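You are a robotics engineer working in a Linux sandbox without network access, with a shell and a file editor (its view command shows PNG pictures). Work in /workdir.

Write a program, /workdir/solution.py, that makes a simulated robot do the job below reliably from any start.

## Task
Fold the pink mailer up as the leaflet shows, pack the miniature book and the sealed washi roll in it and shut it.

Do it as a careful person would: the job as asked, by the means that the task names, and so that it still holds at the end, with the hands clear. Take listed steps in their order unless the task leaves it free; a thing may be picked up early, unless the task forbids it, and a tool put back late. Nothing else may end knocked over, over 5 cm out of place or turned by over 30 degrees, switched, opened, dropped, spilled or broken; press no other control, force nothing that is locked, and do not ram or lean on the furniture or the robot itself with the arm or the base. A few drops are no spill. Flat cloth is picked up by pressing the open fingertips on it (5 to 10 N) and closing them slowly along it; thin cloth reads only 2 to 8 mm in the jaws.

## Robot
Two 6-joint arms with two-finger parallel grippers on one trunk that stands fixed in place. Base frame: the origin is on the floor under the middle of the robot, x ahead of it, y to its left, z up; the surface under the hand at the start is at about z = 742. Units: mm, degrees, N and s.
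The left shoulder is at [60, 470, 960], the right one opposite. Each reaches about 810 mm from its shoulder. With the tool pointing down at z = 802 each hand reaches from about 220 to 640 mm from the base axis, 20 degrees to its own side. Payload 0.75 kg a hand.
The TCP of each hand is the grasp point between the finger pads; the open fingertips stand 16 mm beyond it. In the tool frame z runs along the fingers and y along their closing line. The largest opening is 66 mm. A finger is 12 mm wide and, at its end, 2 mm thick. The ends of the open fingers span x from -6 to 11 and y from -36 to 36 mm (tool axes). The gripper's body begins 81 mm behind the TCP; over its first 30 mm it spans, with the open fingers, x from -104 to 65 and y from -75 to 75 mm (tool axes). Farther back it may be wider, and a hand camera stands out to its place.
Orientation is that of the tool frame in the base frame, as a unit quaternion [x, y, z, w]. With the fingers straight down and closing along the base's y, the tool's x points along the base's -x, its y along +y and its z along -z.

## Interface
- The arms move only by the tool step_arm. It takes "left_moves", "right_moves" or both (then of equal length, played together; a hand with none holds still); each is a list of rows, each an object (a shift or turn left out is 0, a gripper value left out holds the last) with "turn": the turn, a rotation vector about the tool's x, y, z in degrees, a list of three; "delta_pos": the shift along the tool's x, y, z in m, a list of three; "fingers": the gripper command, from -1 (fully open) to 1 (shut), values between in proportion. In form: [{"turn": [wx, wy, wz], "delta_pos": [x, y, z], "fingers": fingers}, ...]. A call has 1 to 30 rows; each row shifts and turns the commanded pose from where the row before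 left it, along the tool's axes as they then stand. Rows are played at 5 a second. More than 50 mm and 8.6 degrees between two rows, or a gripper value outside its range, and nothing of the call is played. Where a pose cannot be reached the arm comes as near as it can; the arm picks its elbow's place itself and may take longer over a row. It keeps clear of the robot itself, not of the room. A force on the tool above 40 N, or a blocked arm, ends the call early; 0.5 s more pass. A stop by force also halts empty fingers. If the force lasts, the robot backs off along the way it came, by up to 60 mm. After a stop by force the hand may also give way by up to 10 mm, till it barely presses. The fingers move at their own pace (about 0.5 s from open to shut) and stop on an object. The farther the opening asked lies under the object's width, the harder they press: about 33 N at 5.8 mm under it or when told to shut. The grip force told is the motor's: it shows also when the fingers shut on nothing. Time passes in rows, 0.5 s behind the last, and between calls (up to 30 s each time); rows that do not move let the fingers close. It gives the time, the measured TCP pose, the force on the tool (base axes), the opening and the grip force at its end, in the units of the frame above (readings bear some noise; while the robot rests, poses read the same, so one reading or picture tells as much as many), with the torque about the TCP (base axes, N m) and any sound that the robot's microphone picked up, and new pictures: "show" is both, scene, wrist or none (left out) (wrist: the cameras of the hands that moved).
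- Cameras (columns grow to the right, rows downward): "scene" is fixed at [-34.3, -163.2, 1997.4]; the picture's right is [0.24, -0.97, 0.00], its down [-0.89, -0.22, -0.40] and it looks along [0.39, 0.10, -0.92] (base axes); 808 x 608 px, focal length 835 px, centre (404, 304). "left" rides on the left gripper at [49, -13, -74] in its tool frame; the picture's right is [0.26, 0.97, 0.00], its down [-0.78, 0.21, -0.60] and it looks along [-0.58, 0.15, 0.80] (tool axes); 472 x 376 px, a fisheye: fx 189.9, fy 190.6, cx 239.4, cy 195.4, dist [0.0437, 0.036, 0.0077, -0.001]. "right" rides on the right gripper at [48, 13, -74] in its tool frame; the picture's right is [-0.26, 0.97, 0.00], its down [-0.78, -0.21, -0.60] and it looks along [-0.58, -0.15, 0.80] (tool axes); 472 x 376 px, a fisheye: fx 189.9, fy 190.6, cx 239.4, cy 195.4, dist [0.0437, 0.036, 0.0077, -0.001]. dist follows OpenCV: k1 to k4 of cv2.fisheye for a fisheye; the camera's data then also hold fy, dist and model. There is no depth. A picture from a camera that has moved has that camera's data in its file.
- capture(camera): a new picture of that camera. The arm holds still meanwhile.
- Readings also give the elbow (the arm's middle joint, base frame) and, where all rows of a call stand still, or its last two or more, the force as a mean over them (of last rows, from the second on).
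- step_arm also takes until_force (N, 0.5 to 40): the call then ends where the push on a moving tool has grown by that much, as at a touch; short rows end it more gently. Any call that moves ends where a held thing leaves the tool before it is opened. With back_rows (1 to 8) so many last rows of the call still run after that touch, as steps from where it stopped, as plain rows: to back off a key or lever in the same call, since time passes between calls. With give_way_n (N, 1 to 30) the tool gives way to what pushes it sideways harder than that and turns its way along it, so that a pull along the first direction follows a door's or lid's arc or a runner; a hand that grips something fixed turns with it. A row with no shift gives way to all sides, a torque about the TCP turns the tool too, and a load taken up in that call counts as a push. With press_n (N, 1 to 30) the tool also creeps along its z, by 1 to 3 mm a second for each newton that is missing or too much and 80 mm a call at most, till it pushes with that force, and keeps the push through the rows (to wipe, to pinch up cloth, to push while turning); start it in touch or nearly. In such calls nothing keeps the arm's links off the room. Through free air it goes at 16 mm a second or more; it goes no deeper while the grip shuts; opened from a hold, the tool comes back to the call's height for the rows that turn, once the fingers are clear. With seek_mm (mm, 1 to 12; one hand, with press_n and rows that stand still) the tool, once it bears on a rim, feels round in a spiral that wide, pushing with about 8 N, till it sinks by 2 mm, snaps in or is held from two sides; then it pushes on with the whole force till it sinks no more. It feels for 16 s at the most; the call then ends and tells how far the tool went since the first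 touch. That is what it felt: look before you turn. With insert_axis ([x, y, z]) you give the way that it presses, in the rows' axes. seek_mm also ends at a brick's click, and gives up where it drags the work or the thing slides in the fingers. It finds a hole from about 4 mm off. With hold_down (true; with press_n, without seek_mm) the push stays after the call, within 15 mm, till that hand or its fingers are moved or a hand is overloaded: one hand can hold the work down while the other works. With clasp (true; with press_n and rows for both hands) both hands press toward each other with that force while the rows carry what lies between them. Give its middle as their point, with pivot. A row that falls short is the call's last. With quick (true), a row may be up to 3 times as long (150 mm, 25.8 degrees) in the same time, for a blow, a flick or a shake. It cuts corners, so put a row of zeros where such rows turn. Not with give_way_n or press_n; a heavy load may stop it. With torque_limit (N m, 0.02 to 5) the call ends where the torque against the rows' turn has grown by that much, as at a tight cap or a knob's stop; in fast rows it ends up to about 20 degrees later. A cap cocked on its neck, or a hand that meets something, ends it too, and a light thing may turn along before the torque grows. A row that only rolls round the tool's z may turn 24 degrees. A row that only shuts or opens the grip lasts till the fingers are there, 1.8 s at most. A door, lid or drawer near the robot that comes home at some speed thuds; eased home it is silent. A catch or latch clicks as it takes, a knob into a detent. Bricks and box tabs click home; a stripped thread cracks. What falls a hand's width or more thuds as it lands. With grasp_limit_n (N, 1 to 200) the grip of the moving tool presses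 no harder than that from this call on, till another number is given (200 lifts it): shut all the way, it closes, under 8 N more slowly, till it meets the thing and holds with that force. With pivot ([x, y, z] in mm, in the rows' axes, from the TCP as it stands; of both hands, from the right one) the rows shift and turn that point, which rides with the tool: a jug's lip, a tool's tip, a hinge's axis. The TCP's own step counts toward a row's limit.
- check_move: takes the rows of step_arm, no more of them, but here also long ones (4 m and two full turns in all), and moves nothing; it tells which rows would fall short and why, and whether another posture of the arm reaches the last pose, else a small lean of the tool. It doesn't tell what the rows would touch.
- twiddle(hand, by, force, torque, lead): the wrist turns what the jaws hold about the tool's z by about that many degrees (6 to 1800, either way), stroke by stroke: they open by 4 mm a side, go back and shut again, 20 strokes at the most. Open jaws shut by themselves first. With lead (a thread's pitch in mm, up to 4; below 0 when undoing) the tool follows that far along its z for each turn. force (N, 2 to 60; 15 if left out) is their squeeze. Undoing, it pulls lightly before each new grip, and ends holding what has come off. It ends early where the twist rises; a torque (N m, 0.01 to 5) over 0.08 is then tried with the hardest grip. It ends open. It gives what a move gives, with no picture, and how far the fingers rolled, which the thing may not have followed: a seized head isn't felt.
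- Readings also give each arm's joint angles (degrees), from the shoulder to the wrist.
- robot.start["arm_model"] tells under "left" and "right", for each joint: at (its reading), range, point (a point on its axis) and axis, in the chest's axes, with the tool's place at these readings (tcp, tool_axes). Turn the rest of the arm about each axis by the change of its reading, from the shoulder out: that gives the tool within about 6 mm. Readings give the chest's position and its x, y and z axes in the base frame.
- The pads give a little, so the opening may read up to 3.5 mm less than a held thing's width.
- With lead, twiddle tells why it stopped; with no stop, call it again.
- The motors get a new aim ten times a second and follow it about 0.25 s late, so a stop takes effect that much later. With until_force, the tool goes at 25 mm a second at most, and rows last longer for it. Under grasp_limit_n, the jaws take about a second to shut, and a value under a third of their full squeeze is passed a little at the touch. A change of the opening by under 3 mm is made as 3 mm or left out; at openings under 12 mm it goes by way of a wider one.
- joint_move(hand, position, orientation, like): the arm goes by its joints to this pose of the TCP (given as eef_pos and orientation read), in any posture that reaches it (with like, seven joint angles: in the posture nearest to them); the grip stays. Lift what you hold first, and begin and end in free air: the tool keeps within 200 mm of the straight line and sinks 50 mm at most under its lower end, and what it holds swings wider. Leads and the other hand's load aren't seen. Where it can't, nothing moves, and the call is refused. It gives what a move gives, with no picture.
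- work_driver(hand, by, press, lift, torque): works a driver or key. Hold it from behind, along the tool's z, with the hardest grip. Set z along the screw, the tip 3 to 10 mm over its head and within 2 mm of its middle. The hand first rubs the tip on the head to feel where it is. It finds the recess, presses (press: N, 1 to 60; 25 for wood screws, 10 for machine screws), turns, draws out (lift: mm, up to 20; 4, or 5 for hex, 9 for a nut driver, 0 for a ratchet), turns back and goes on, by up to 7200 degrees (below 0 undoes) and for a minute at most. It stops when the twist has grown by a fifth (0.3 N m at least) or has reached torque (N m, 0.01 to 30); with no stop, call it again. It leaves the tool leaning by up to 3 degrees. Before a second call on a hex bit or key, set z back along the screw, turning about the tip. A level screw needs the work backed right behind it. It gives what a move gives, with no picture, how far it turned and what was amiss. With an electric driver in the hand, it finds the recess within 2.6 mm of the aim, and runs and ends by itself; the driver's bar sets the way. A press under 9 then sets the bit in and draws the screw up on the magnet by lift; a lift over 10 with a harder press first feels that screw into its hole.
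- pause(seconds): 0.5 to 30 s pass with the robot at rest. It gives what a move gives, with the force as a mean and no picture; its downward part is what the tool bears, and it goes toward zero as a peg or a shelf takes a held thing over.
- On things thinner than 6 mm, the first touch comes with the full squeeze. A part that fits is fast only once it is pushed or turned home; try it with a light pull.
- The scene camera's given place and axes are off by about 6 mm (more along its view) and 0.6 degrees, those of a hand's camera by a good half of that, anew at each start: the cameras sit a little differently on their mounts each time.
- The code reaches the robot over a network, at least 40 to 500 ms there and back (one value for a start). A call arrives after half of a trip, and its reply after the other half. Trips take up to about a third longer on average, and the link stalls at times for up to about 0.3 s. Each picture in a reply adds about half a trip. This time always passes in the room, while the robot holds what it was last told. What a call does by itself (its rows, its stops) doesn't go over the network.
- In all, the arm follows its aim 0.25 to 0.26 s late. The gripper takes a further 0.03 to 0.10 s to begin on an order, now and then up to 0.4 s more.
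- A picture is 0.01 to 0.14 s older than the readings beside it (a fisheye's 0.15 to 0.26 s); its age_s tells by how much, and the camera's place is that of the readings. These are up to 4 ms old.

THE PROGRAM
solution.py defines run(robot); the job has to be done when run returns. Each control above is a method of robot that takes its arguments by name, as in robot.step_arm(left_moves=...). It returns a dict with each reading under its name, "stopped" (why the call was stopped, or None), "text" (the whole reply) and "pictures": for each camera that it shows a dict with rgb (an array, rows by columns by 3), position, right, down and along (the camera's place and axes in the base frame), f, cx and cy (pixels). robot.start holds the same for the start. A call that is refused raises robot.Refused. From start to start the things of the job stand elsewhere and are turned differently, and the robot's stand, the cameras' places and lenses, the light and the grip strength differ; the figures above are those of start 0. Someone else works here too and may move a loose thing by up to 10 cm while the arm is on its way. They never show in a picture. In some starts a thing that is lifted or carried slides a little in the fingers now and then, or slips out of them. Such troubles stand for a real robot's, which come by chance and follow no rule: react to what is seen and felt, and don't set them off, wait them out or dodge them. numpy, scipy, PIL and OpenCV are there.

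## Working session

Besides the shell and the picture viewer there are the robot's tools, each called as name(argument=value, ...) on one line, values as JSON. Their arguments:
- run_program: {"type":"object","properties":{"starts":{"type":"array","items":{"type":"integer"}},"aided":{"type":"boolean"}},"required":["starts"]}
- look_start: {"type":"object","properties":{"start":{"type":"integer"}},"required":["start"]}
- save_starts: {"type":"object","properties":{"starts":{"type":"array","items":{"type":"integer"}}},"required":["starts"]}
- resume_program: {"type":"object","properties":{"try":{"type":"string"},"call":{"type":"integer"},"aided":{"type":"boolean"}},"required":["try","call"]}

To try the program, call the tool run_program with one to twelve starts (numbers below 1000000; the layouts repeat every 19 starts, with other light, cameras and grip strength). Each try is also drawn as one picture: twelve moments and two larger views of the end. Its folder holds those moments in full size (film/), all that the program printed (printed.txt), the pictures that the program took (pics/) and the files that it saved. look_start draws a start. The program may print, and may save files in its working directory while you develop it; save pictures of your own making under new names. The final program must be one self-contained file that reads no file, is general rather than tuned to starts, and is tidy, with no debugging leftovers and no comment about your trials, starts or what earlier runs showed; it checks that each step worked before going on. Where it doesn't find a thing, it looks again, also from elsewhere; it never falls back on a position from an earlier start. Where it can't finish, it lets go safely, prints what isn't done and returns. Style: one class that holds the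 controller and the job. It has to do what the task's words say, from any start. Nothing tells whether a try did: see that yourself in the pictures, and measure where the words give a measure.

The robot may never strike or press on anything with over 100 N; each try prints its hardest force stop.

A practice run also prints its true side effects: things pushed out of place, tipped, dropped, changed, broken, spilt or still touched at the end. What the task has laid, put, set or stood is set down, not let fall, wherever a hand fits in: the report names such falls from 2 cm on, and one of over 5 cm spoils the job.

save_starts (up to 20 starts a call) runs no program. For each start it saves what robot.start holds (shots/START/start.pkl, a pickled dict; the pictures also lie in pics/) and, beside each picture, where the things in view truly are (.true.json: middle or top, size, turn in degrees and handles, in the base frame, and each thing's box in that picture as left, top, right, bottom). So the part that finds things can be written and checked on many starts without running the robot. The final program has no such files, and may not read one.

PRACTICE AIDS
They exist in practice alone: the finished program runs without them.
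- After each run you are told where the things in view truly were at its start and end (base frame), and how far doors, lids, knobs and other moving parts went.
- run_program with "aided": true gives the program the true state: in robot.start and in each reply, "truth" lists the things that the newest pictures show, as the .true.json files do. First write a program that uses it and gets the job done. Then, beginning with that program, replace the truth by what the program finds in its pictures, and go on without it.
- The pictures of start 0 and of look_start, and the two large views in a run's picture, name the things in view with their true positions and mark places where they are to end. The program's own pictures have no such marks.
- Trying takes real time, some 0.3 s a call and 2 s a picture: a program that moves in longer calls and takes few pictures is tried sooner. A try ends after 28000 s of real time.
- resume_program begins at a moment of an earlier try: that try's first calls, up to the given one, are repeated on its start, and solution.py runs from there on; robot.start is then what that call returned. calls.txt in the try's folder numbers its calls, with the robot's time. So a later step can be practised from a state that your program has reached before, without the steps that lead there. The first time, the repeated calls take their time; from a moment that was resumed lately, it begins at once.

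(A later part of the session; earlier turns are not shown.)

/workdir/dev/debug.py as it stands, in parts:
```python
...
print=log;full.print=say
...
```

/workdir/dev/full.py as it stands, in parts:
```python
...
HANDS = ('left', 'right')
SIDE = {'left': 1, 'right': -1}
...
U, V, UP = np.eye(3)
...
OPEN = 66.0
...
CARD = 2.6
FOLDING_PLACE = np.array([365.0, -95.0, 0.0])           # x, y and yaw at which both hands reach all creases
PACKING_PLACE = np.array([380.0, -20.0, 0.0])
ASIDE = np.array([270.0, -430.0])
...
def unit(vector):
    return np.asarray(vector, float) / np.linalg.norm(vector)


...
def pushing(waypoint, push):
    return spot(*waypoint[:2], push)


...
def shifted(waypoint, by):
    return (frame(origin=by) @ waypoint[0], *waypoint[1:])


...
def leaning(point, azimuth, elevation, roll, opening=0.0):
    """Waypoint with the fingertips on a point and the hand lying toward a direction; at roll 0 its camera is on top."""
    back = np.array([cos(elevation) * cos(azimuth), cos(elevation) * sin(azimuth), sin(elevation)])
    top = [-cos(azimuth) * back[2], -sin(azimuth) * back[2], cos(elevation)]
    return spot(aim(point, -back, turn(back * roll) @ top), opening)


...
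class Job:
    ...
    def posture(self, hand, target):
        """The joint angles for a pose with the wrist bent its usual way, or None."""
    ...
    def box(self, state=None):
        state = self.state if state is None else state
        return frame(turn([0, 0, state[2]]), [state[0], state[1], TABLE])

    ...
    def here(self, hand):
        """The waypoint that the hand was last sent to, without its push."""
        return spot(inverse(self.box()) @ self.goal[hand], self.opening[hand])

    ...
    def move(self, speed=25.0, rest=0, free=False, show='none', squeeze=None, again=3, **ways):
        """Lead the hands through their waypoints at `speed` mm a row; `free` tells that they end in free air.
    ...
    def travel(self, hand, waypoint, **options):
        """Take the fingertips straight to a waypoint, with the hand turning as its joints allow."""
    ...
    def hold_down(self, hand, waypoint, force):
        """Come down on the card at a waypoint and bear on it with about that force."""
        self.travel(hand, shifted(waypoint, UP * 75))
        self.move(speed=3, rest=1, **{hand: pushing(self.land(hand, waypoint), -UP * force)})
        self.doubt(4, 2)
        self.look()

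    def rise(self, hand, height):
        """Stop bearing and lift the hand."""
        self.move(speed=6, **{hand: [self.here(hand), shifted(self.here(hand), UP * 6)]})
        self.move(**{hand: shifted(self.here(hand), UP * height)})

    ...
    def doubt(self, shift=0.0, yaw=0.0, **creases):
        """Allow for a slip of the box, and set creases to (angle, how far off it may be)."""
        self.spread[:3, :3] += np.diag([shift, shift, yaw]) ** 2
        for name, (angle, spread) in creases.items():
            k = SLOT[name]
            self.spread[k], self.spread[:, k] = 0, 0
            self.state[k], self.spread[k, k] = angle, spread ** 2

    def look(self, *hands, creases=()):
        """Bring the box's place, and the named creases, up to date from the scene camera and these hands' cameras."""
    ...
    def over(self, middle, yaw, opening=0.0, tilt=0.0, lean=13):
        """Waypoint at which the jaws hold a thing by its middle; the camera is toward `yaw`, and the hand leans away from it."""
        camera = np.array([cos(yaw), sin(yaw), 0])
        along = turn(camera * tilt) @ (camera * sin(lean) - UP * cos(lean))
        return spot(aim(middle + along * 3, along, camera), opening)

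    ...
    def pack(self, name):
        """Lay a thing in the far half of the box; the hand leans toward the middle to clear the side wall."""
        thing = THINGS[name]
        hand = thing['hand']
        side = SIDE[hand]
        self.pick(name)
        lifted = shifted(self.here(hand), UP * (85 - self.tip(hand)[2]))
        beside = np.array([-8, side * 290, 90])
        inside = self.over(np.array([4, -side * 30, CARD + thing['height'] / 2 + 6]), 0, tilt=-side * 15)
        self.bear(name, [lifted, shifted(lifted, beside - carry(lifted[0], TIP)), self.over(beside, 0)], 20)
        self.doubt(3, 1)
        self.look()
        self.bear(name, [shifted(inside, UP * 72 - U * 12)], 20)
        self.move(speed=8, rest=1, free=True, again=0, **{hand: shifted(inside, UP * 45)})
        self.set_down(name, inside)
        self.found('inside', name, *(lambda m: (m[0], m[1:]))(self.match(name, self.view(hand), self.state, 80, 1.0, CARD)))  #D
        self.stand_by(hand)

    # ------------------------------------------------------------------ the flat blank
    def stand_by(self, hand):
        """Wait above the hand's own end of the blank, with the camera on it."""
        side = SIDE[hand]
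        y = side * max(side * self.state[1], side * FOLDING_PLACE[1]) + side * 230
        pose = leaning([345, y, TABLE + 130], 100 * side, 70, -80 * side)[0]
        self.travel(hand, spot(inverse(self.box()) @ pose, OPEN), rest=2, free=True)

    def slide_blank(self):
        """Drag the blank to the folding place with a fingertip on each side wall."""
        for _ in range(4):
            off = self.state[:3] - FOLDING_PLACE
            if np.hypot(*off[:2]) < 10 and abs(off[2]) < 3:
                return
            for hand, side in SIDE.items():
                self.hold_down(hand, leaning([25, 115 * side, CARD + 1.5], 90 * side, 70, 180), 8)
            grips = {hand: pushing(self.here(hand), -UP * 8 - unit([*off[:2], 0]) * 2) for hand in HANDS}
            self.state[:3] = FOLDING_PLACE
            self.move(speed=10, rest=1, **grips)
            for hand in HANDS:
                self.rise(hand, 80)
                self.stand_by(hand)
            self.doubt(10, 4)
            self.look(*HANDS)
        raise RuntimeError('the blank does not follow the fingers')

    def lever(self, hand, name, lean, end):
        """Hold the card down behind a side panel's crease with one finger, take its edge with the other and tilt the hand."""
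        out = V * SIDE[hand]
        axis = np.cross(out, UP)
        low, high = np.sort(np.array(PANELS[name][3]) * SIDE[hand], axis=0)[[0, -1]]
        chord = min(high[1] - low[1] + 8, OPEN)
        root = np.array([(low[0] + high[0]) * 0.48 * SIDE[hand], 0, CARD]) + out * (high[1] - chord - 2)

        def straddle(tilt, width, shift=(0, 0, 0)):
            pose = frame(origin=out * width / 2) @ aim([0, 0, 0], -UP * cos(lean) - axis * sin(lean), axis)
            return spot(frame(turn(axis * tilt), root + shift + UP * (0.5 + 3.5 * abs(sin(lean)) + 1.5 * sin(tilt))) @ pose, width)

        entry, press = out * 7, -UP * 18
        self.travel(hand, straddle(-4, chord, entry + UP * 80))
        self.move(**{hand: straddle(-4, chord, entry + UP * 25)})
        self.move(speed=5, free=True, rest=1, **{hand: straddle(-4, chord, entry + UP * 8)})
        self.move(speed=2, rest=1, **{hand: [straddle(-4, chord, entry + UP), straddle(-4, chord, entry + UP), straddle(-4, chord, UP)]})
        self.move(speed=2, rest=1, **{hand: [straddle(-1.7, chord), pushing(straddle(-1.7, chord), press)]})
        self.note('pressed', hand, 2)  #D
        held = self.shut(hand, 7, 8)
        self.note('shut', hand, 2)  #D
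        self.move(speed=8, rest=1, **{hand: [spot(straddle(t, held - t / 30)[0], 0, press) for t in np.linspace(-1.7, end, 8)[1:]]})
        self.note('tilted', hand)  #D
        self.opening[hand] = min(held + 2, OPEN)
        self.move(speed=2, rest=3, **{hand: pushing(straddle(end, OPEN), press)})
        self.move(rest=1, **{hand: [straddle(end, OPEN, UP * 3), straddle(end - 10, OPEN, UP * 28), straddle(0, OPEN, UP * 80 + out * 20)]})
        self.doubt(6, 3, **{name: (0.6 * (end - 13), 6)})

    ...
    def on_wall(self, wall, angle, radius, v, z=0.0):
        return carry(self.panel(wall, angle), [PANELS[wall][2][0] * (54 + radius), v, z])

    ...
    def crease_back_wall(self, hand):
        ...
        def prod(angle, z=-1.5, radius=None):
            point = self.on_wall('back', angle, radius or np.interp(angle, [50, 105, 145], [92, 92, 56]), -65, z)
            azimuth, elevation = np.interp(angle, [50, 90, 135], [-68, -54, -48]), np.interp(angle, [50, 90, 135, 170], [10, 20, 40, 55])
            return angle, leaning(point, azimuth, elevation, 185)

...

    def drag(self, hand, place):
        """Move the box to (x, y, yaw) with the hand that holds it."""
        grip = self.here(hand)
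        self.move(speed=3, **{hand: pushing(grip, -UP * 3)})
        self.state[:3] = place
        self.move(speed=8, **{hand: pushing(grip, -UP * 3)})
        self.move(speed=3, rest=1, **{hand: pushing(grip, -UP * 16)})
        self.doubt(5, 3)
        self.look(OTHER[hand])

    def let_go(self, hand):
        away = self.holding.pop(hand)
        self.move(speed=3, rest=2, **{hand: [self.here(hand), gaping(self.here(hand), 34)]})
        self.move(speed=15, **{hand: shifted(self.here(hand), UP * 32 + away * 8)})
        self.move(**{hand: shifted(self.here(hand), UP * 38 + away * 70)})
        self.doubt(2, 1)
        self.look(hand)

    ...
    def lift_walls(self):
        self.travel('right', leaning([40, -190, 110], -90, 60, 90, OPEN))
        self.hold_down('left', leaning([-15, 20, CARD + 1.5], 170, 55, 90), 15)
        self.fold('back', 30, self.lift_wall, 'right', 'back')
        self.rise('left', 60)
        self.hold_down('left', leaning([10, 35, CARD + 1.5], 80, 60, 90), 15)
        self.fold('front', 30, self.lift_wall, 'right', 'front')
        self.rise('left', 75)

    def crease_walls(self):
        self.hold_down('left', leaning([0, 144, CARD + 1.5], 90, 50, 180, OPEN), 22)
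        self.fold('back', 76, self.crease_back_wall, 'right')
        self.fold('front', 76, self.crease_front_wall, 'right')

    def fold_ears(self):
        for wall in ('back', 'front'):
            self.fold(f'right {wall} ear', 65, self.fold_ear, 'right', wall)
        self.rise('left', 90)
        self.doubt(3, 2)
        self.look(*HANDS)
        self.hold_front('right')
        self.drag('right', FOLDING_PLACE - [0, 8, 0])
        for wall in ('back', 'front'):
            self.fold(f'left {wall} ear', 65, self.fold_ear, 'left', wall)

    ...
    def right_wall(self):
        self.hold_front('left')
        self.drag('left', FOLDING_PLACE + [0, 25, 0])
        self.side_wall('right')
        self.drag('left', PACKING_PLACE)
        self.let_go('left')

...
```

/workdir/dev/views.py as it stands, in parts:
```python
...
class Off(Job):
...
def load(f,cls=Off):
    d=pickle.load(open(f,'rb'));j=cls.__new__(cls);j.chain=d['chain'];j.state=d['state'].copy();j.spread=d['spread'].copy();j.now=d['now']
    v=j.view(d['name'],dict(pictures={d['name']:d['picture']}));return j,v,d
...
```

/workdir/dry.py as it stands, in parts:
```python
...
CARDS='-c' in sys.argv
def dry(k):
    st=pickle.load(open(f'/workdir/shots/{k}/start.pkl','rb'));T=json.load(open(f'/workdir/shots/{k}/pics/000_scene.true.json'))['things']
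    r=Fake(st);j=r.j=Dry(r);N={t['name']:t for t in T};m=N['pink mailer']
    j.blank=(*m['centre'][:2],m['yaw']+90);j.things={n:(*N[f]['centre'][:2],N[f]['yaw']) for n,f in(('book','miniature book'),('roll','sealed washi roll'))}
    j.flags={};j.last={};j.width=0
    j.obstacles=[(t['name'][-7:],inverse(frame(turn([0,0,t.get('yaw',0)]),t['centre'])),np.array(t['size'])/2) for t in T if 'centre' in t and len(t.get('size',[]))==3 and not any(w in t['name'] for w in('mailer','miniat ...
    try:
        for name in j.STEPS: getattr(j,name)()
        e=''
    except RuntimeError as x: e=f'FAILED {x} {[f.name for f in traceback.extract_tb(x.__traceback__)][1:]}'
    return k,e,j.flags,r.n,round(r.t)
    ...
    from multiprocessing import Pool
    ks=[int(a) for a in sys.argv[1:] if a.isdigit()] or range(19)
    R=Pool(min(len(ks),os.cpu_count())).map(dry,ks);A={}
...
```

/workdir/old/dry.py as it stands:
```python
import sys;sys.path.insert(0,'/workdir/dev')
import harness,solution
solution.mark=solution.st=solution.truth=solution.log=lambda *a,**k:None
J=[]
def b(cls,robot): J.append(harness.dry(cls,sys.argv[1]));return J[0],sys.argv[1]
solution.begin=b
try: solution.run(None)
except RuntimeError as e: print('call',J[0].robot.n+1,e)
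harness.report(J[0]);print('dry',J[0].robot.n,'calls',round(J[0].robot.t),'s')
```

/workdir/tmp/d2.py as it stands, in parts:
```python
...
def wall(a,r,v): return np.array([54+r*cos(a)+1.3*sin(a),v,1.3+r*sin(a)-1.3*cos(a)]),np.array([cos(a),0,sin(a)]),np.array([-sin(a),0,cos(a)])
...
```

```bash
cd /workdir; grep -v '^~' runs/063_start1/log.txt | cut -c1-150; echo; grep -v '^~' runs/063_start4/log.txt | cut -c1-150 | sed -n 9,40p
```

```text
 (9) go  n238,81,139,80,137 e3,-5,-0  @318,32 y7 
MARK make_room call 10 t 30
 (14) find book 0.65 [ 524. -156.   -9.] [523.0, -151.0, 751.0] 172.0 0
 (17) near book 0.8 [ 524. -157.   -9.] [523.0, -151.0, 751.0] 172.0 0
 (19) near book 0.8 [ 524. -157.   -9.] [523.0, -151.0, 751.0] 172.0 0
 (22) taken [179.2 -205.1  3.2] op51.3 F[0 0 5] 
 (26) down [-105.4 -447.9  4.1] op51.3 F[1 1 2] 
 (30) aside book 0.72 [ 267. -430.  -90.] [270.0, -426.0, 749.0] -90.0 0
 (34) make_room  n239,112,117 e3,-5,-0  @318,32 y7 
MARK slide_blank call 35 t 75
 (41) hold_down  n209 e2,-4,-0  @319,31 y7 
 (47) hold_down  n162 e2,-4,-0  @319,31 y7 
 (57) slide_blank  n245,117,116 e2,-5,-0  @368,-81 y0 
 (63) hold_down  n217 e2,-4,-0  @368,-82 y0 
 (69) hold_down  n189 e2,-4,-0  @368,-82 y0 
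 (79) slide_blank  n246,110,116 e2,-5,-1  @367,-88 y0 
MARK bend_edges call 80 t 165
 (88) tilted [ 0.9 170.2 23.7] op60.5 F[1 4 19] 
 (92) fold Li:12/12 n229,201 e2,-4,-1 Li=12 @363,-91 y-1 
 (99) tilted [ 0.5 -166.3  25. ] op59.2 F[-2 -4 20] 
 (103) fold Ri:19/17 n208,51 e2,-4,-1 Ri=17 @363,-84 y-1 
 (110) tilted [80.3 -97.8 19. ] op52.7 F[-4 -6 21] 
 (114) fold Rbe:15/17 n188,81 e2,-4,-0 Rbe=17 @363,-82 y-1 
 (121) tilted [-80.4 -98.2 19.4] op53.0 F[-2 -6 19] 
 (125) fold Rfe:20/17 n184,120 e1,-5,-1 Rfe=17 @364,-79 y-1 
MARK lift_walls call 126 t 286
 (133) hold_down  n210 e1,-5,-1  @364,-79 y-1 
 (151) fold back:44/43 n204,81 e2,-5,0 back=43 @362,-80 y-3 
 (159) hold_down  n183 e1,-5,0  @363,-81 y-3 
 (177) fold front:41/41 n192,108 e2,-5,0 front=41 @373,-79 y2 
MARK crease_walls call 180 t 386
 (186) hold_down  n202 e3,-5,-0  @375,-81 y3 
Looking again: the right hand has no posture for [ 538. -258.  808.].
 (192) fold back:43/42 n204,85 e2,-5,-0  @375,-81 y3 
Looking again: the right hand has no posture for [ 539. -259.  808.].
 (198) fold back:43/42 n204,84 e2,-5,-0  @375,-81 y3 
Looking again: the right hand has no posture for [ 539. -259.  808.].
 (204) fold back:43/42 n204,82 e2,-5,-0  @375,-81 y3 
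FAILED the back panel does not stay folded ['crease_walls', 'fold']
END front=41 back=42 Li=12 Rfe=18 Ri=17 @375,-81 y3

 (30) down [-172.8 -311.5  5. ] op51.1 F[1 -1 5] 
 (34) aside book 0.78 [ 269. -430.  -90.] [270.0, -429.0, 751.0] 90.0 0
 (38) make_room  n201,135,127 e1,-2,-0  @354,-84 y15 
MARK slide_blank call 39 t 72
 (45) hold_down  n181 e0,-1,-0  @355,-85 y15 
 (51) hold_down  n147 e0,-1,-0  @355,-85 y15 
 (61) slide_blank  n203,114,119 e1,-2,0  @365,-100 y4 
 (67) hold_down  n188 e0,-2,0  @366,-101 y4 
 (73) hold_down  n154 e0,-2,0  @366,-101 y4 
 (83) slide_blank  n191,118,117 e1,-2,0  @363,-95 y2 
MARK bend_edges call 84 t 156
 (92) tilted [ 0.5 169.  23.6] op60.5 F[0 2 18] 
 (96) fold Li:10/11 n181,187 e1,-2,-0 Li=11 @362,-99 y2 
 (103) tilted [ 1.4 -166.2  24.7] op58.0 F[-2 -2 18] 
 (107) fold Ri:20/19 n163,53 e1,-2,-1 Ri=19 @362,-93 y2 
 (114) tilted [78.4 -96.  15.1] op37.8 F[3 3 10] 
 (118) fold Rbe:13/16 n167,95 e1,-2,-0 Rbe=16 @362,-91 y2 
 (125) tilted [-80.6 -98.3 19.1] op53.0 F[-2 -5 19] 
 (129) fold Rfe:22/18 n149,122 e1,-3,0 Rfe=18 @363,-88 y1 
MARK lift_walls call 130 t 275
 (137) hold_down  n202 e1,-3,0  @363,-88 y1 
 (155) fold back:44/43 n192,65 e0,-2,-0 back=43 @363,-88 y1 
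 (163) hold_down  n160 e1,-2,0  @364,-90 y1 
 (181) fold front:44/43 n167,110 e1,-2,-0 front=43 @373,-88 y6 
MARK crease_walls call 184 t 371
 (190) hold_down  n166 e1,-2,1  @375,-89 y6 
Looking again: the right hand has no posture for [ 547. -252.  808.].
 (196) fold back:43/42 n171,88 e1,-2,0  @375,-89 y6 
Looking again: the right hand has no posture for [ 549. -253.  808.].
 (202) fold back:43/42 n170,78 e1,-3,0  @375,-89 y6 
Looking again: the right hand has no posture for [ 549. -253.  808.].
 (208) fold back:43/42 n170,80 e1,-3,0  @375,-89 y6 
```

```bash
cd /workdir; python3 - <<'EOF'
s=open('dev/full.py').read()
def rep(a,b,n=1):
    global s
    assert s.count(a)==n,(a,s.count(a))
    s=s.replace(a,b)
def between(a,b,new):
    global s
    i=s.index(a);k=s.index(b,i);s=s[:i]+new+s[k:]
between("    def slide_blank(self):","    def lever(self",'''    def lies_at(self, place, shift, yaw):
        off = self.state[:3] - place
        return np.hypot(*off[:2]) < shift and abs(off[2]) < yaw

    def drag(self, place, force):
        """Move the box to (x, y, yaw) with the hands that bear on it, correcting by what the scene camera shows."""
        pushes = {hand: self.push[hand] * UP for hand in HANDS if self.push[hand].any()}
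        for _ in range(4):
            if self.lies_at(place, 3, 1.5):
                break
            way = unit([*(place - self.state[:3])[:2], 0])
            grips = {hand: pushing(self.here(hand), way * 1.5 - UP * force) for hand in pushes}
            self.move(speed=3, **grips)
            self.state[:3] = place
            self.move(speed=9, rest=1, **grips)
            self.move(speed=3, rest=1, **{hand: pushing(grips[hand], push) for hand, push in pushes.items()})
            self.doubt(8, 4)
            self.look()

    def slide_blank(self, place=FOLDING_PLACE):
        """Drag the blank to the folding place with a fingertip on each side wall."""
        for _ in range(3):
            if self.lies_at(place, 7, 2.5):
                return
            for hand, side in SIDE.items():
                self.hold_down(hand, leaning([20, 115 * side, CARD + 1.5], 90 * side, 70, 180), 9)
            self.drag(place, 9)
            for hand in HANDS:
                self.rise(hand, 80)
                self.stand_by(hand)
            self.doubt(3, 2)
            self.look(*HANDS)
        if not self.lies_at(place, 15, 5):
            raise RuntimeError('the blank does not follow the fingers')

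''')
between("    def drag(self, hand, place):","    def let_go","")
rep("self.drag('right', FOLDING_PLACE - [0, 8, 0])","self.drag(FOLDING_PLACE - [0, 8, 0], 3)")
rep("self.drag('left', FOLDING_PLACE + [0, 25, 0])","self.drag(FOLDING_PLACE + [0, 25, 0], 3)")
rep("self.drag('left', PACKING_PLACE)","self.drag(PACKING_PLACE, 3)")
rep("""    def crease_walls(self):
""","""    def crease_walls(self):
        self.slide_blank()
""")
rep("""        self.rise('left', 75)

""","""        self.rise('left', 75)
        self.stand_by('left')

""")
open('dev/full.py','w').write(s)
EOF
cat > tmp/marg.py <<'EOF'
import sys;sys.path.insert(0,'/workdir/dev')
from views import *
import builtins;print=builtins.print
st=pickle.load(open('/workdir/shots/1/start.pkl','rb'));j=Off(type('R',(),dict(start=st)))
print(j.chain['right']['limits'].T)
for box in((365,-95,0),(375,-80,5),(355,-95,-3)):
  j.state[:3]=box
  for az in(-68,-76,-84):
   for rad in(92,110):
    w=leaning(j.on_wall('back',43,rad,-65,-20),az,10,185)
    print(box,az,rad,*[j.posture('right',j.box()@shifted(w,-V*d)[0]) for d in(0,70,100)])
EOF
python3 tmp/marg.py
```

```text
[[-175. -104.    2. -175. -105. -175.]
 [ 175.   70.  178.  175.  126.  175.]]
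(365, -95, 0) -68 92 [  12.3   67.4   61.8   76.1   91.  -135.3] [   4.8   65.6   66.1   71.    95.8 -139.2] [   1.5   65.3   66.7   68.6   98.  -140.4]
(365, -95, 0) -68 110 [  12.    68.1   57.3   76.    92.2 -131.6] [   4.7   66.1   61.8   71.3   97.1 -135.7] [   1.4   65.8   62.5   69.1   99.4 -136.9]
(365, -95, 0) -76 92 [  12.    62.6   73.2   81.5   84.2 -140.6] [   4.    61.2   76.6   75.9   89.2 -143.6] [   0.5   61.    77.    73.3   91.4 -144.5]
(365, -95, 0) -76 110 [  11.7   62.7   69.6   81.    85.  -137.2] [   3.9   61.2   73.1   75.8   90.1 -140.3] [   0.5   61.    73.5   73.4   92.4 -141.1]
(365, -95, 0) -84 92 [  12.1   58.6   83.    88.5   78.4 -146. ] [   3.6   57.4   86.    82.1   83.4 -148.2] [  -0.1   57.3   86.3   79.1   85.5 -148.7]
(365, -95, 0) -84 110 [  11.8   58.4   80.    87.5   78.7 -142.6] [   3.5   57.1   82.9   81.6   83.9 -144.9] [  -0.1   57.    83.2   78.9   86.1 -145.5]
(375, -80, 5) -68 92 None None None
(375, -80, 5) -68 110 None None None
(375, -80, 5) -76 92 [  14.6   69.4   57.3   79.3   87.5 -131.9] [   7.2   68.    60.6   74.8   92.8 -135. ] [   4.    67.9   60.7   72.7   95.2 -135.8]
(375, -80, 5) -76 110 None [   7.1   68.8   55.8   75.    93.9 -131.2] [   4.    68.8   55.9   73.1   96.3 -132. ]
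(375, -80, 5) -84 92 [  14.6   64.1   69.6   85.1   80.5 -138. ] [   6.7   63.    72.2   79.9   85.9 -140.2] [   3.3   63.    72.2   77.5   88.2 -140.7]
(375, -80, 5) -84 110 [  14.3   64.4   65.7   84.4   81.  -134.4] [   6.7   63.2   68.4   79.6   86.5 -136.7] [   3.4   63.2   68.4   77.5   89.  -137.2]
(355, -95, -3) -68 92 [  11.7   63.1   71.9   77.7   88.  -140.5] [   3.8   61.2   76.5   72.    92.6 -144.5] [   0.3   60.8   77.4   69.3   94.6 -145.8]
(355, -95, -3) -68 110 [  11.3   63.3   68.2   77.4   89.  -137.2] [   3.6   61.3   73.    72.1   93.8 -141.3] [   0.2   60.9   73.9   69.6   95.9 -142.6]
(355, -95, -3) -76 92 [  11.5   59.    81.9   84.    81.9 -145.5] [   3.1   57.5   85.7   77.7   86.6 -148.7] [  -0.6   57.3   86.4   74.7   88.7 -149.6]
(355, -95, -3) -76 110 [  11.1   58.8   78.8   83.3   82.5 -142.2] [   2.9   57.2   82.7   77.4   87.5 -145.4] [  -0.7   57.    83.4   74.6   89.6 -146.4]
(355, -95, -3) -84 92 [  11.8   55.7   90.7   91.7   76.8 -150.8] [   2.8   54.4   94.2   84.6   81.5 -153.2] [  -1.1   54.2   94.7   81.3   83.5 -153.8]
(355, -95, -3) -84 110 [  11.4   55.1   88.    90.6   77.  -147.5] [   2.6   53.8   91.5   84.    82.  -149.9] [  -1.2   53.6   92.1   80.9   84.1 -150.6]
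```

```bash
cd /workdir; python3 - <<'EOF'
s=open('dev/full.py').read()
a="np.interp(angle, [50, 90, 135], [-68, -54, -48])"
assert a in s
s=s.replace(a,"np.interp(angle, [45, 60, 90, 135], [-77, -66, -54, -48])")
open('dev/full.py','w').write(s)
s=open('dry.py').read()
s=s.replace("def dry(k):\n","""BASE=FOLDING_PLACE.copy(),PACKING_PLACE.copy()
CORNERS=[(a,b,c) for a in(-9,9) for b in(-9,9) for c in(-4,4)]
def dry(k):
    if k>=100:
        FOLDING_PLACE[:]=BASE[0]+CORNERS[k-100];PACKING_PLACE[:]=BASE[1]+CORNERS[k-100];return (str(CORNERS[k-100]).replace(' ',''),*dry(1)[1:])
""")
s=s.replace("or range(19)","or (range(100,108) if '-m' in sys.argv else range(19))")
open('dry.py','w').write(s)
EOF
export OMP_NUM_THREADS=1; python3 dry.py -m; python3 dry.py 1 -c
```

```text
Looking again: the left hand has no posture for [441. -48. 978.].
Looking again: the left hand has no posture for [441. -48. 978.].
Looking again: the left hand has no posture for [441. -48. 978.].
(9,-9,-4) FAILED the lid panel does not stay folded ['finish', 'fold']
lever l x min (159, '(-9,-9,4)') n 6
lift_wall.land r x min (183, '(-9,-9,-4)') n 2
land.feel r x min (183, '(-9,-9,-4)') n 2
lift_wall r x min (183, '(-9,-9,-4)') n 2
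fold_ear.travel r x min (166, '(-9,-9,-4)') n 2
fold_ear r x min (166, '(-9,-9,-4)') n 2
fold_ear.sweep r x min (177, '(-9,-9,-4)') n 2
seat_wall hands min (10, '(-9,-9,-4)') n 8
shut_lid.travel l reach min (7, '(-9,-9,-4)') n 3
shut_lid l reach min (10, '(-9,-9,-4)') n 3
fold_ear.travel l x min (166, '(-9,-9,4)') n 2
fold_ear l x min (166, '(-9,-9,4)') n 2
fold_ear.sweep l x min (177, '(-9,-9,4)') n 2
seat_wall r j5 min (12, '(-9,-9,4)') n 1
raise_wall l reach min (7, '(9,-9,-4)') n 2
raise_wall l lim min (4, '(9,-9,-4)') n 2
lever l lim min (6, '(9,-9,4)') n 1
land.feel l lim min (6, '(9,-9,4)') n 1
lift_walls.hold_down l lim min (6, '(9,-9,4)') n 1
lift_walls.rise l lim min (6, '(9,-9,4)') n 1
crease_back_wall.travel r lim min (5, '(9,-9,4)') n 2
crease_back_wall r lim min (3, '(9,9,4)') n 2
crease_back_wall.sweep r lim min (4, '(9,-9,4)') n 2
calls 440 time 867
lever l x min (182, 1) n 1
lift_wall.unwind r Rw min (0, 1) n 1
crease_back_wall.sweep r Rw min (0, 1) n 1
fold_ear r Rw min (0, 1) n 1
fold_ear l Lw min (0, 1) n 1
seat_wall hands min (10, 1) n 1
raise_wall r Rw min (2, 1) n 1
raise_wall r tuck min (2, 1) n 1
set_down l front min (8, 1) n 1
stand_by.travel l tuck min (0, 1) n 1
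set_down r front min (8, 1) n 1
set_down r Li min (9, 1) n 1
stand_by.travel r tuck min (0, 1) n 1
shut_lid.travel l reach min (13, 1) n 1
shut_lid l tuck min (0, 1) n 1
calls 440 time 866
```

```bash
cd /workdir; python3 - <<'EOF'
s=open('dev/full.py').read()
a="""1.0, CARD)))  #D
        self.stand_by(hand)
"""
assert a in s
s=s.replace(a,"""1.0, CARD)))  #D
        self.travel(hand, self.over(beside, 0, OPEN))
""")
s=s.replace("PACKING_PLACE = np.array([380.0, -20.0, 0.0])","PACKING_PLACE = np.array([378.0, -5.0, 0.0])")
s=s.replace("FOLDING_PLACE = np.array([365.0, -95.0, 0.0])","FOLDING_PLACE = np.array([367.0, -95.0, 0.0])")
open('dev/full.py','w').write(s)
EOF
export OMP_NUM_THREADS=1; python3 dry.py -m | grep -E "FAIL|shut|hold|wing|tuck|pack|set_d|bear"; python3 dry.py 1 -c | tail -8
```

```text
shut_lid.travel l reach min (7, '(9,-9,-4)') n 1
shut_lid l reach min (10, '(9,-9,-4)') n 1
lift_walls.hold_down l lim min (6, '(9,-9,4)') n 1
seat_wall hands min (10, 1) n 1
raise_wall r Rw min (2, 1) n 1
raise_wall r tuck min (2, 1) n 1
set_down l front min (8, 1) n 1
set_down r front min (8, 1) n 1
set_down r Li min (9, 1) n 1
shut_lid l tuck min (0, 1) n 1
calls 440 time 866
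```

resume_program(try="runs/063_start1", call=180, aided=true)

```text
start 1: the program ran to its end; ended at 1242 s after 438 calls; force stops 0; side effects: none; picture: runs/064_start1/film.png
truly, at the start (base frame, mm): pink mailer middle [318.0, 32.0, 743.0], turned -83.0 degrees; miniature book middle [523.0, -151.0, 751.0], turned 172.0 degrees; pink mailer inside top [322.0, 32.0, 745.0], turned -83.0 degrees; sealed washi roll middle [498.0, 223.0, 750.0], turned -109.0 degrees; pink mailer left back ear middle [386.0, 150.0, 743.0], turned to 0.0 degrees (shut 90.0, open 0.0); pink mailer left wall top middle [300.0, 181.0, 743.0], turned to 0.0 degrees (shut 90.0, open 0.0); pink mailer left outer wall middle [304.0, 149.0, 743.0], turned to -0.0 degrees (shut 90.0, open 0.0); pink mailer left inner wall middle [296.0, 213.0, 743.0], turned to 0.0 degrees (shut 90.0, open 0.0); pink mailer left lid wing middle [471.0, 150.0, 743.0], turned to 0.0 degrees (shut 90.0, open 0.0); pink mailer back wall middle [401.0, 42.0, 743.0], turned to -0.0 degrees (shut 90.0, open 0.0); pink mailer left front ear middle [223.0, 130.0, 743.0], turned to -0.0 degrees (shut 90.0, open 0.0); pink mailer right inner wall middle [341.0, -150.0, 743.0], turned to 0.0 degrees (shut 90.0, open 0.0); pink mailer right wall top middle [337.0, -118.0, 743.0], turned to 0.0 degrees (shut 90.0, open 0.0); pink mailer right outer wall middle [333.0, -85.0, 743.0], turned to -0.0 degrees (shut 90.0, open 0.0); pink mailer lid middle [482.0, 52.0, 743.0], turned to -0.0 degrees (shut 90.0, open 0.0); pink mailer right front ear middle [250.0, -86.0, 743.0], turned to -0.0 degrees (shut 90.0, open 0.0)
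truly, at the end (base frame, mm): pink mailer middle [379.0, 3.0, 743.0], turned -90.0 degrees; pink mailer left wall top middle [378.0, 88.0, 803.0], turned to 82.1 degrees (shut 90.0, open 0.0); pink mailer left outer wall middle [378.0, 91.0, 773.0], turned to 89.6 degrees (shut 90.0, open 0.0); pink mailer left inner wall middle [378.0, 84.0, 774.0], turned to 97.1 degrees (shut 90.0, open 0.0); pink mailer left lid wing middle [379.0, 80.0, 779.0], turned to 90.4 degrees (shut 90.0, open 0.0); pink mailer right wall top middle [379.0, -82.0, 803.0], turned to 80.8 degrees (shut 90.0, open 0.0); pink mailer right front ear middle [349.0, -83.0, 772.0], turned to 89.5 degrees (shut 90.0, open 0.0); pink mailer right outer wall middle [379.0, -86.0, 773.0], turned to 89.6 degrees (shut 90.0, open 0.0); folded blue t-shirt middle [369.0, 420.0, 773.0], turned -89.0 degrees; pink mailer right inner wall middle [379.0, -79.0, 775.0], turned to 98.4 degrees (shut 90.0, open 0.0); pink mailer right lid wing middle [380.0, -75.0, 779.0], turned to 89.0 degrees (shut 90.0, open 0.0); folded blue t-shirt middle [379.0, 424.0, 752.0], turned -91.0 degrees; pink mailer lid middle [379.0, 3.0, 800.0], turned to 91.5 degrees (shut 90.0, open 0.0); pink mailer front wall middle [324.0, 2.0, 773.0], turned to 89.3 degrees (shut 90.0, open 0.0); pink mailer tuck flap middle [327.0, 2.0, 772.0], turned to 88.1 degrees (shut 90.0, open 0.0); pink mailer back wall middle [432.0, 3.0, 773.0], turned to 91.0 degrees (shut 90.0, open 0.0)
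truly, parts that move: pink mailer left back ear turns from 90 (shut) to 0 (open) degrees: 0 at the start, -29.8 to 172 on the way, 89.5 at the end; pink mailer left wall top turns from 90 (shut) to 0 (open) degrees: 0 at the start, 0 to 90.8 on the way, 82.1 at the end; pink mailer left outer wall turns from 90 (shut) to 0 (open) degrees: -0 at the start, -0.5 to 91.2 on the way, 89.6 at the end; pink mailer left inner wall turns from 90 (shut) to 0 (open) degrees: 0 at the start, 0 to 109.7 on the way, 97.1 at the end; pink mailer left lid wing turns from 90 (shut) to 0 (open) degrees: 0 at the start, 0 to 165.5 on the way, 90.4 at the end; pink mailer back wall turns from 90 (shut) to 0 (open) degrees: -0 at the start, -0 to 149.6 on the way, 91 at the end; pink mailer left front ear turns from 90 (shut) to 0 (open) degrees: -0 at the start, -31.6 to 172 on the way, 89.5 at the end; pink mailer right inner wall turns from 90 (shut) to 0 (open) degrees: 0 at the start, 0 to 109.5 on the way, 98.4 at the end
fold_ears 252;    STOPPED stopped in row 3 (right hand): the held thing left the tool; the commanded pose is now the
   STOPPED stopped in row 2 (right hand): the held thing left the tool; the commanded pose is now the
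left_wall 335;    STOPPED stopped in row 4 (left hand): the held thing left the tool; the commanded pose is now the 
right_wall 392; pack_things 473; crease_lid 532; finish 598;    STOPPED stopped in row 5 (left hand): the held thing left the tool; the commanded pose is now the 
END front=89 lid=92 Lw=90 Lo=90 Lt=82 Li=97 Rfe=90 Rw=89 Ro=90 Rt=81 Ri=98 @379,3 y0
```

```bash
cd /workdir; cp dev/full.py old/full_064.py; grep -v '^~' runs/064_start1/log.txt | cut -c1-150
```

```text
RESUME crease_walls 0.3
 (186) hold_down  n199 e2,-5,-1  @373,-80 y3 
 (192) hold_down  n166 e2,-5,-1  @374,-79 y3 
 (196) drag  n170 e3,-4,0  @369,-89 y0 
 (200) drag  n172 e3,-4,-0  @366,-90 y0 
 (209) slide_blank  n239,64,90 e3,-4,-0  @366,-90 y0 
 (215) hold_down  n205 e2,-5,-1  @369,-92 y1 
 (232) fold back:88/86 n161,25 e2,-6,-1 back=86 Lbe=-14 Rbe=-11 @369,-92 y1 
 (251) fold front:86/86 n143,89 e3,-5,-1 front=86 Lfe=-15 Rfe=-12 @369,-92 y1 | off Rfe2/-12 Lfe1/-15
MARK fold_ears call 252 t 520
 (263) pinched [52.2 -71.  40.3] op4.1 F[-1 -3 2] 
 (268) fold Rbe:89/94 n153,68 e4,-5,-1 Rbe=94 @368,-92 y1 | off Rfe2/-12 Lfe1/-15
   STOPPED stopped in row 3 (right hand): the held thing left the tool; the commanded pose is now the
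   STOPPED stopped in row 2 (right hand): the held thing left the tool; the commanded pose is now the
 (282) pinched [-49.6 -67.9 40.6] op4.4 F[7 6 2] 
 (287) fold Rfe:88/93 n134,166 e3,-5,-1 Rfe=93 @370,-91 y1 | off Lfe1/-15
 (292) fold_ears  n134,41,173 e4,-5,-1  @369,-91 y1 | off Lfe1/-15
 (296) held [-55.6 -34.7 36.4] op2.0 F[-1 -2 1] 
 (298) hold  n122 e6,-5,-1 front=89 @370,-91 y1 | off Lfe1/-15
 (302) drag  n99 e8,-4,-1  @357,-99 y1 | off Lfe1/-15
 (313) pinched [47.3 69.5 38.2] op4.1 F[-5 6 4] 
 (318) fold Lbe:88/93 n121,27 e5,-4,0 back=81 Lbe=93 @357,-99 y1 | off Lfe1/-15
 (329) pinched [-55.4 66.6 41. ] op5.4 F[ 5 -10 -7] 
 (334) fold Lfe:88/93 n116,44 e5,-4,-0 Lfe=93 @358,-99 y1 
MARK left_wall call 335 t 659
 (347) [89 13 65] [-3.9 34. 79.9] op28.9 F[-6 12 1] 
 (352) fold Lo:39/nan n115,39 e5,-5,-1 Lt=16 Li=16 @358,-99 y1 | off Lt5/16 Li45/16
 (360) (90, 75, 45) [-1.9 75.7 63.1] op0.0 F[-5 13 24] 
 (364) fold Lt:48/38 n158,22 e6,-5,-1 Lo=51 Lt=38 @358,-99 y1 | off Li42/16
   STOPPED stopped in row 4 (left hand): the held thing left the tool; the commanded pose is now the 
 (377) pinched [-2.4 81.5 15.7] op8.5 F[4 -8 -5] 
   <381> HEARD click, click
 (386) fold Lo:88/90 n181,16 e3,-5,-0 back=88 Lfe=90 Lbe=90 Lo=90 Lt=80 Li=99 @360,-102 y0 
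 (391) let_go  n199,109 e3,-5,-0  @361,-99 y0 
MARK right_wall call 392 t 776
 (396) held [-54.1 36.6 36.1] op2.0 F[-2 6 1] 
 (398) hold  n144 e2,-5,-0  @363,-100 y0 
 (402) drag  n165 e3,-5,-1  @363,-65 y0 
 (415) [89 13 65] [-6.2 -33.1 81. ] op27.2 F[-2 -4 2] 
 (420) fold Ro:39/nan n162,146 e2,-5,-1 Ri=36 @364,-65 y0 
 (427) (90, 75, 45) [-4.2 -70.7 60.4] op0.0 F[0 -5 17] 
 (428) (90, 92, 40) [-4.1 -70.7 60.2] op0.0 F[-1 -4 24] 
 (432) fold Rt:49/51 n178,108 e2,-5,-1 Ro=51 Rt=51 @364,-64 y0 
 (443) pinched [-1.8 -81.8 18.3] op8.5 F[3 6 -5] 
   <446> HEARD click, click
 (451) fold Ro:89/90 n161,97 e4,-5,-0 Rfe=90 Rbe=90 Ro=90 Rt=80 Ri=99 @366,-61 y2 
 (455) drag  n208 e3,-7,-1  @370,-3 y-1 
 (459) drag  n214 e4,-8,-0  @379,3 y1 
 (463) drag  n204 e3,-8,-1  @369,0 y0 
 (467) drag  n212 e3,-7,-0  @381,6 y1 
 (472) let_go  n292,33 e4,-7,-1  @379,5 y1 
MARK pack_things call 473 t 941
 (477) find roll 0.82 [502. 216.   0.] [498.0, 223.0, 750.0] -109.0 0
 (480) near roll 0.76 [503. 216.   0.] [498.0, 223.0, 750.0] -109.0 0
 (482) near roll 0.88 [503. 217.   0.] [498.0, 223.0, 750.0] -109.0 0
 (485) taken [119.5 220.7  3.8] op46.9 F[-1 1 3] 
 (491) pack  n291 e4,-7,-1  @379,5 y1 
 (495) down [ 6.1 -28.1 10.5] op46.9 F[0 -1 7] 
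 (499) inside roll 0.51 [388.6 -30.5   0. ] [387.0, -25.0, 753.0] 71.0 0
 (504) find book 0.52 [ 270. -428.  -90.] [270.0, -426.0, 749.0] -90.0 0
 (507) near book 0.73 [ 268. -429.  -90.] [270.0, -426.0, 749.0] -90.0 0
 (509) near book 0.66 [ 358. -425.  -90.] [363.0, -421.0, 749.0] -90.0 0
 (511) near book 0.72 [ 360. -425.  -90.] [363.0, -421.0, 749.0] -90.0 0
 (513) near book 0.72 [ 360. -425.  -90.] [363.0, -421.0, 749.0] -90.0 0
 (516) taken [-30.1 -422.3  4.2] op51.3 F[-1 0 3] 
 (522) pack  n288 e4,-7,-1  @379,5 y1 
 (526) down [3.7 30.6 16. ] op51.3 F[0 0 9] 
 (530) inside book 0.75 [382.1  28.7  88.5] [378.0, 33.0, 754.0] 90.0 0
MARK crease_lid call 532 t 1056
 (536) held [-18.7 85.5 42. ] op8.5 F[-1 5 1] 
 (538) hold  n234 e4,-8,-1  @379,3 y1 
 (542) shut [54.4 -57.6 189.9] op2.0 F[-3 -2 1] 
 (544) rolled [33.4 -56.8 146.5] op2.0 F[-4 -2 4] 
 (549) fold tuck:66/68 n273,134 e4,-7,-0 tuck=68 @380,3 y1 
 (560) pinched [45.4 -40.5 106. ] op12.9 F[-4 -3 2] 
 (564) fold Rw:90/88 n262,70 e4,-7,-1 Rw=88 @379,3 y1 
 (569) let_go  n310,37 e4,-8,-1  @380,4 y1 
 (573) held [-20.4 -82.5 44.7] op8.5 F[-3 -5 4] 
 (575) hold  n256 e4,-8,-1  @380,5 y1 
 (587) pinched [45.7 40.2 103.9] op12.9 F[-6 4 2] 
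 (591) fold Lw:89/90 n255,0 e5,-7,-0 Lw=90 @379,4 y1 
 (596) let_go  n331,123 e4,-7,-1  @380,4 y1 
MARK finish call 598 t 1202
   STOPPED stopped in row 5 (left hand): the held thing left the tool; the commanded pose is now the 
 (612) (90, 10, 10) [-54. -16.  54.9] op60.5 F[-5 8 15] 
 (617) fold lid:90/92 n325,98 e3,-8,-0 lid=92 @379,3 y0 
END front=89 lid=92 Lw=90 Lo=90 Lt=82 Li=97 Rfe=90 Rw=89 Ro=90 Rt=81 Ri=98 @379,3 y0
```

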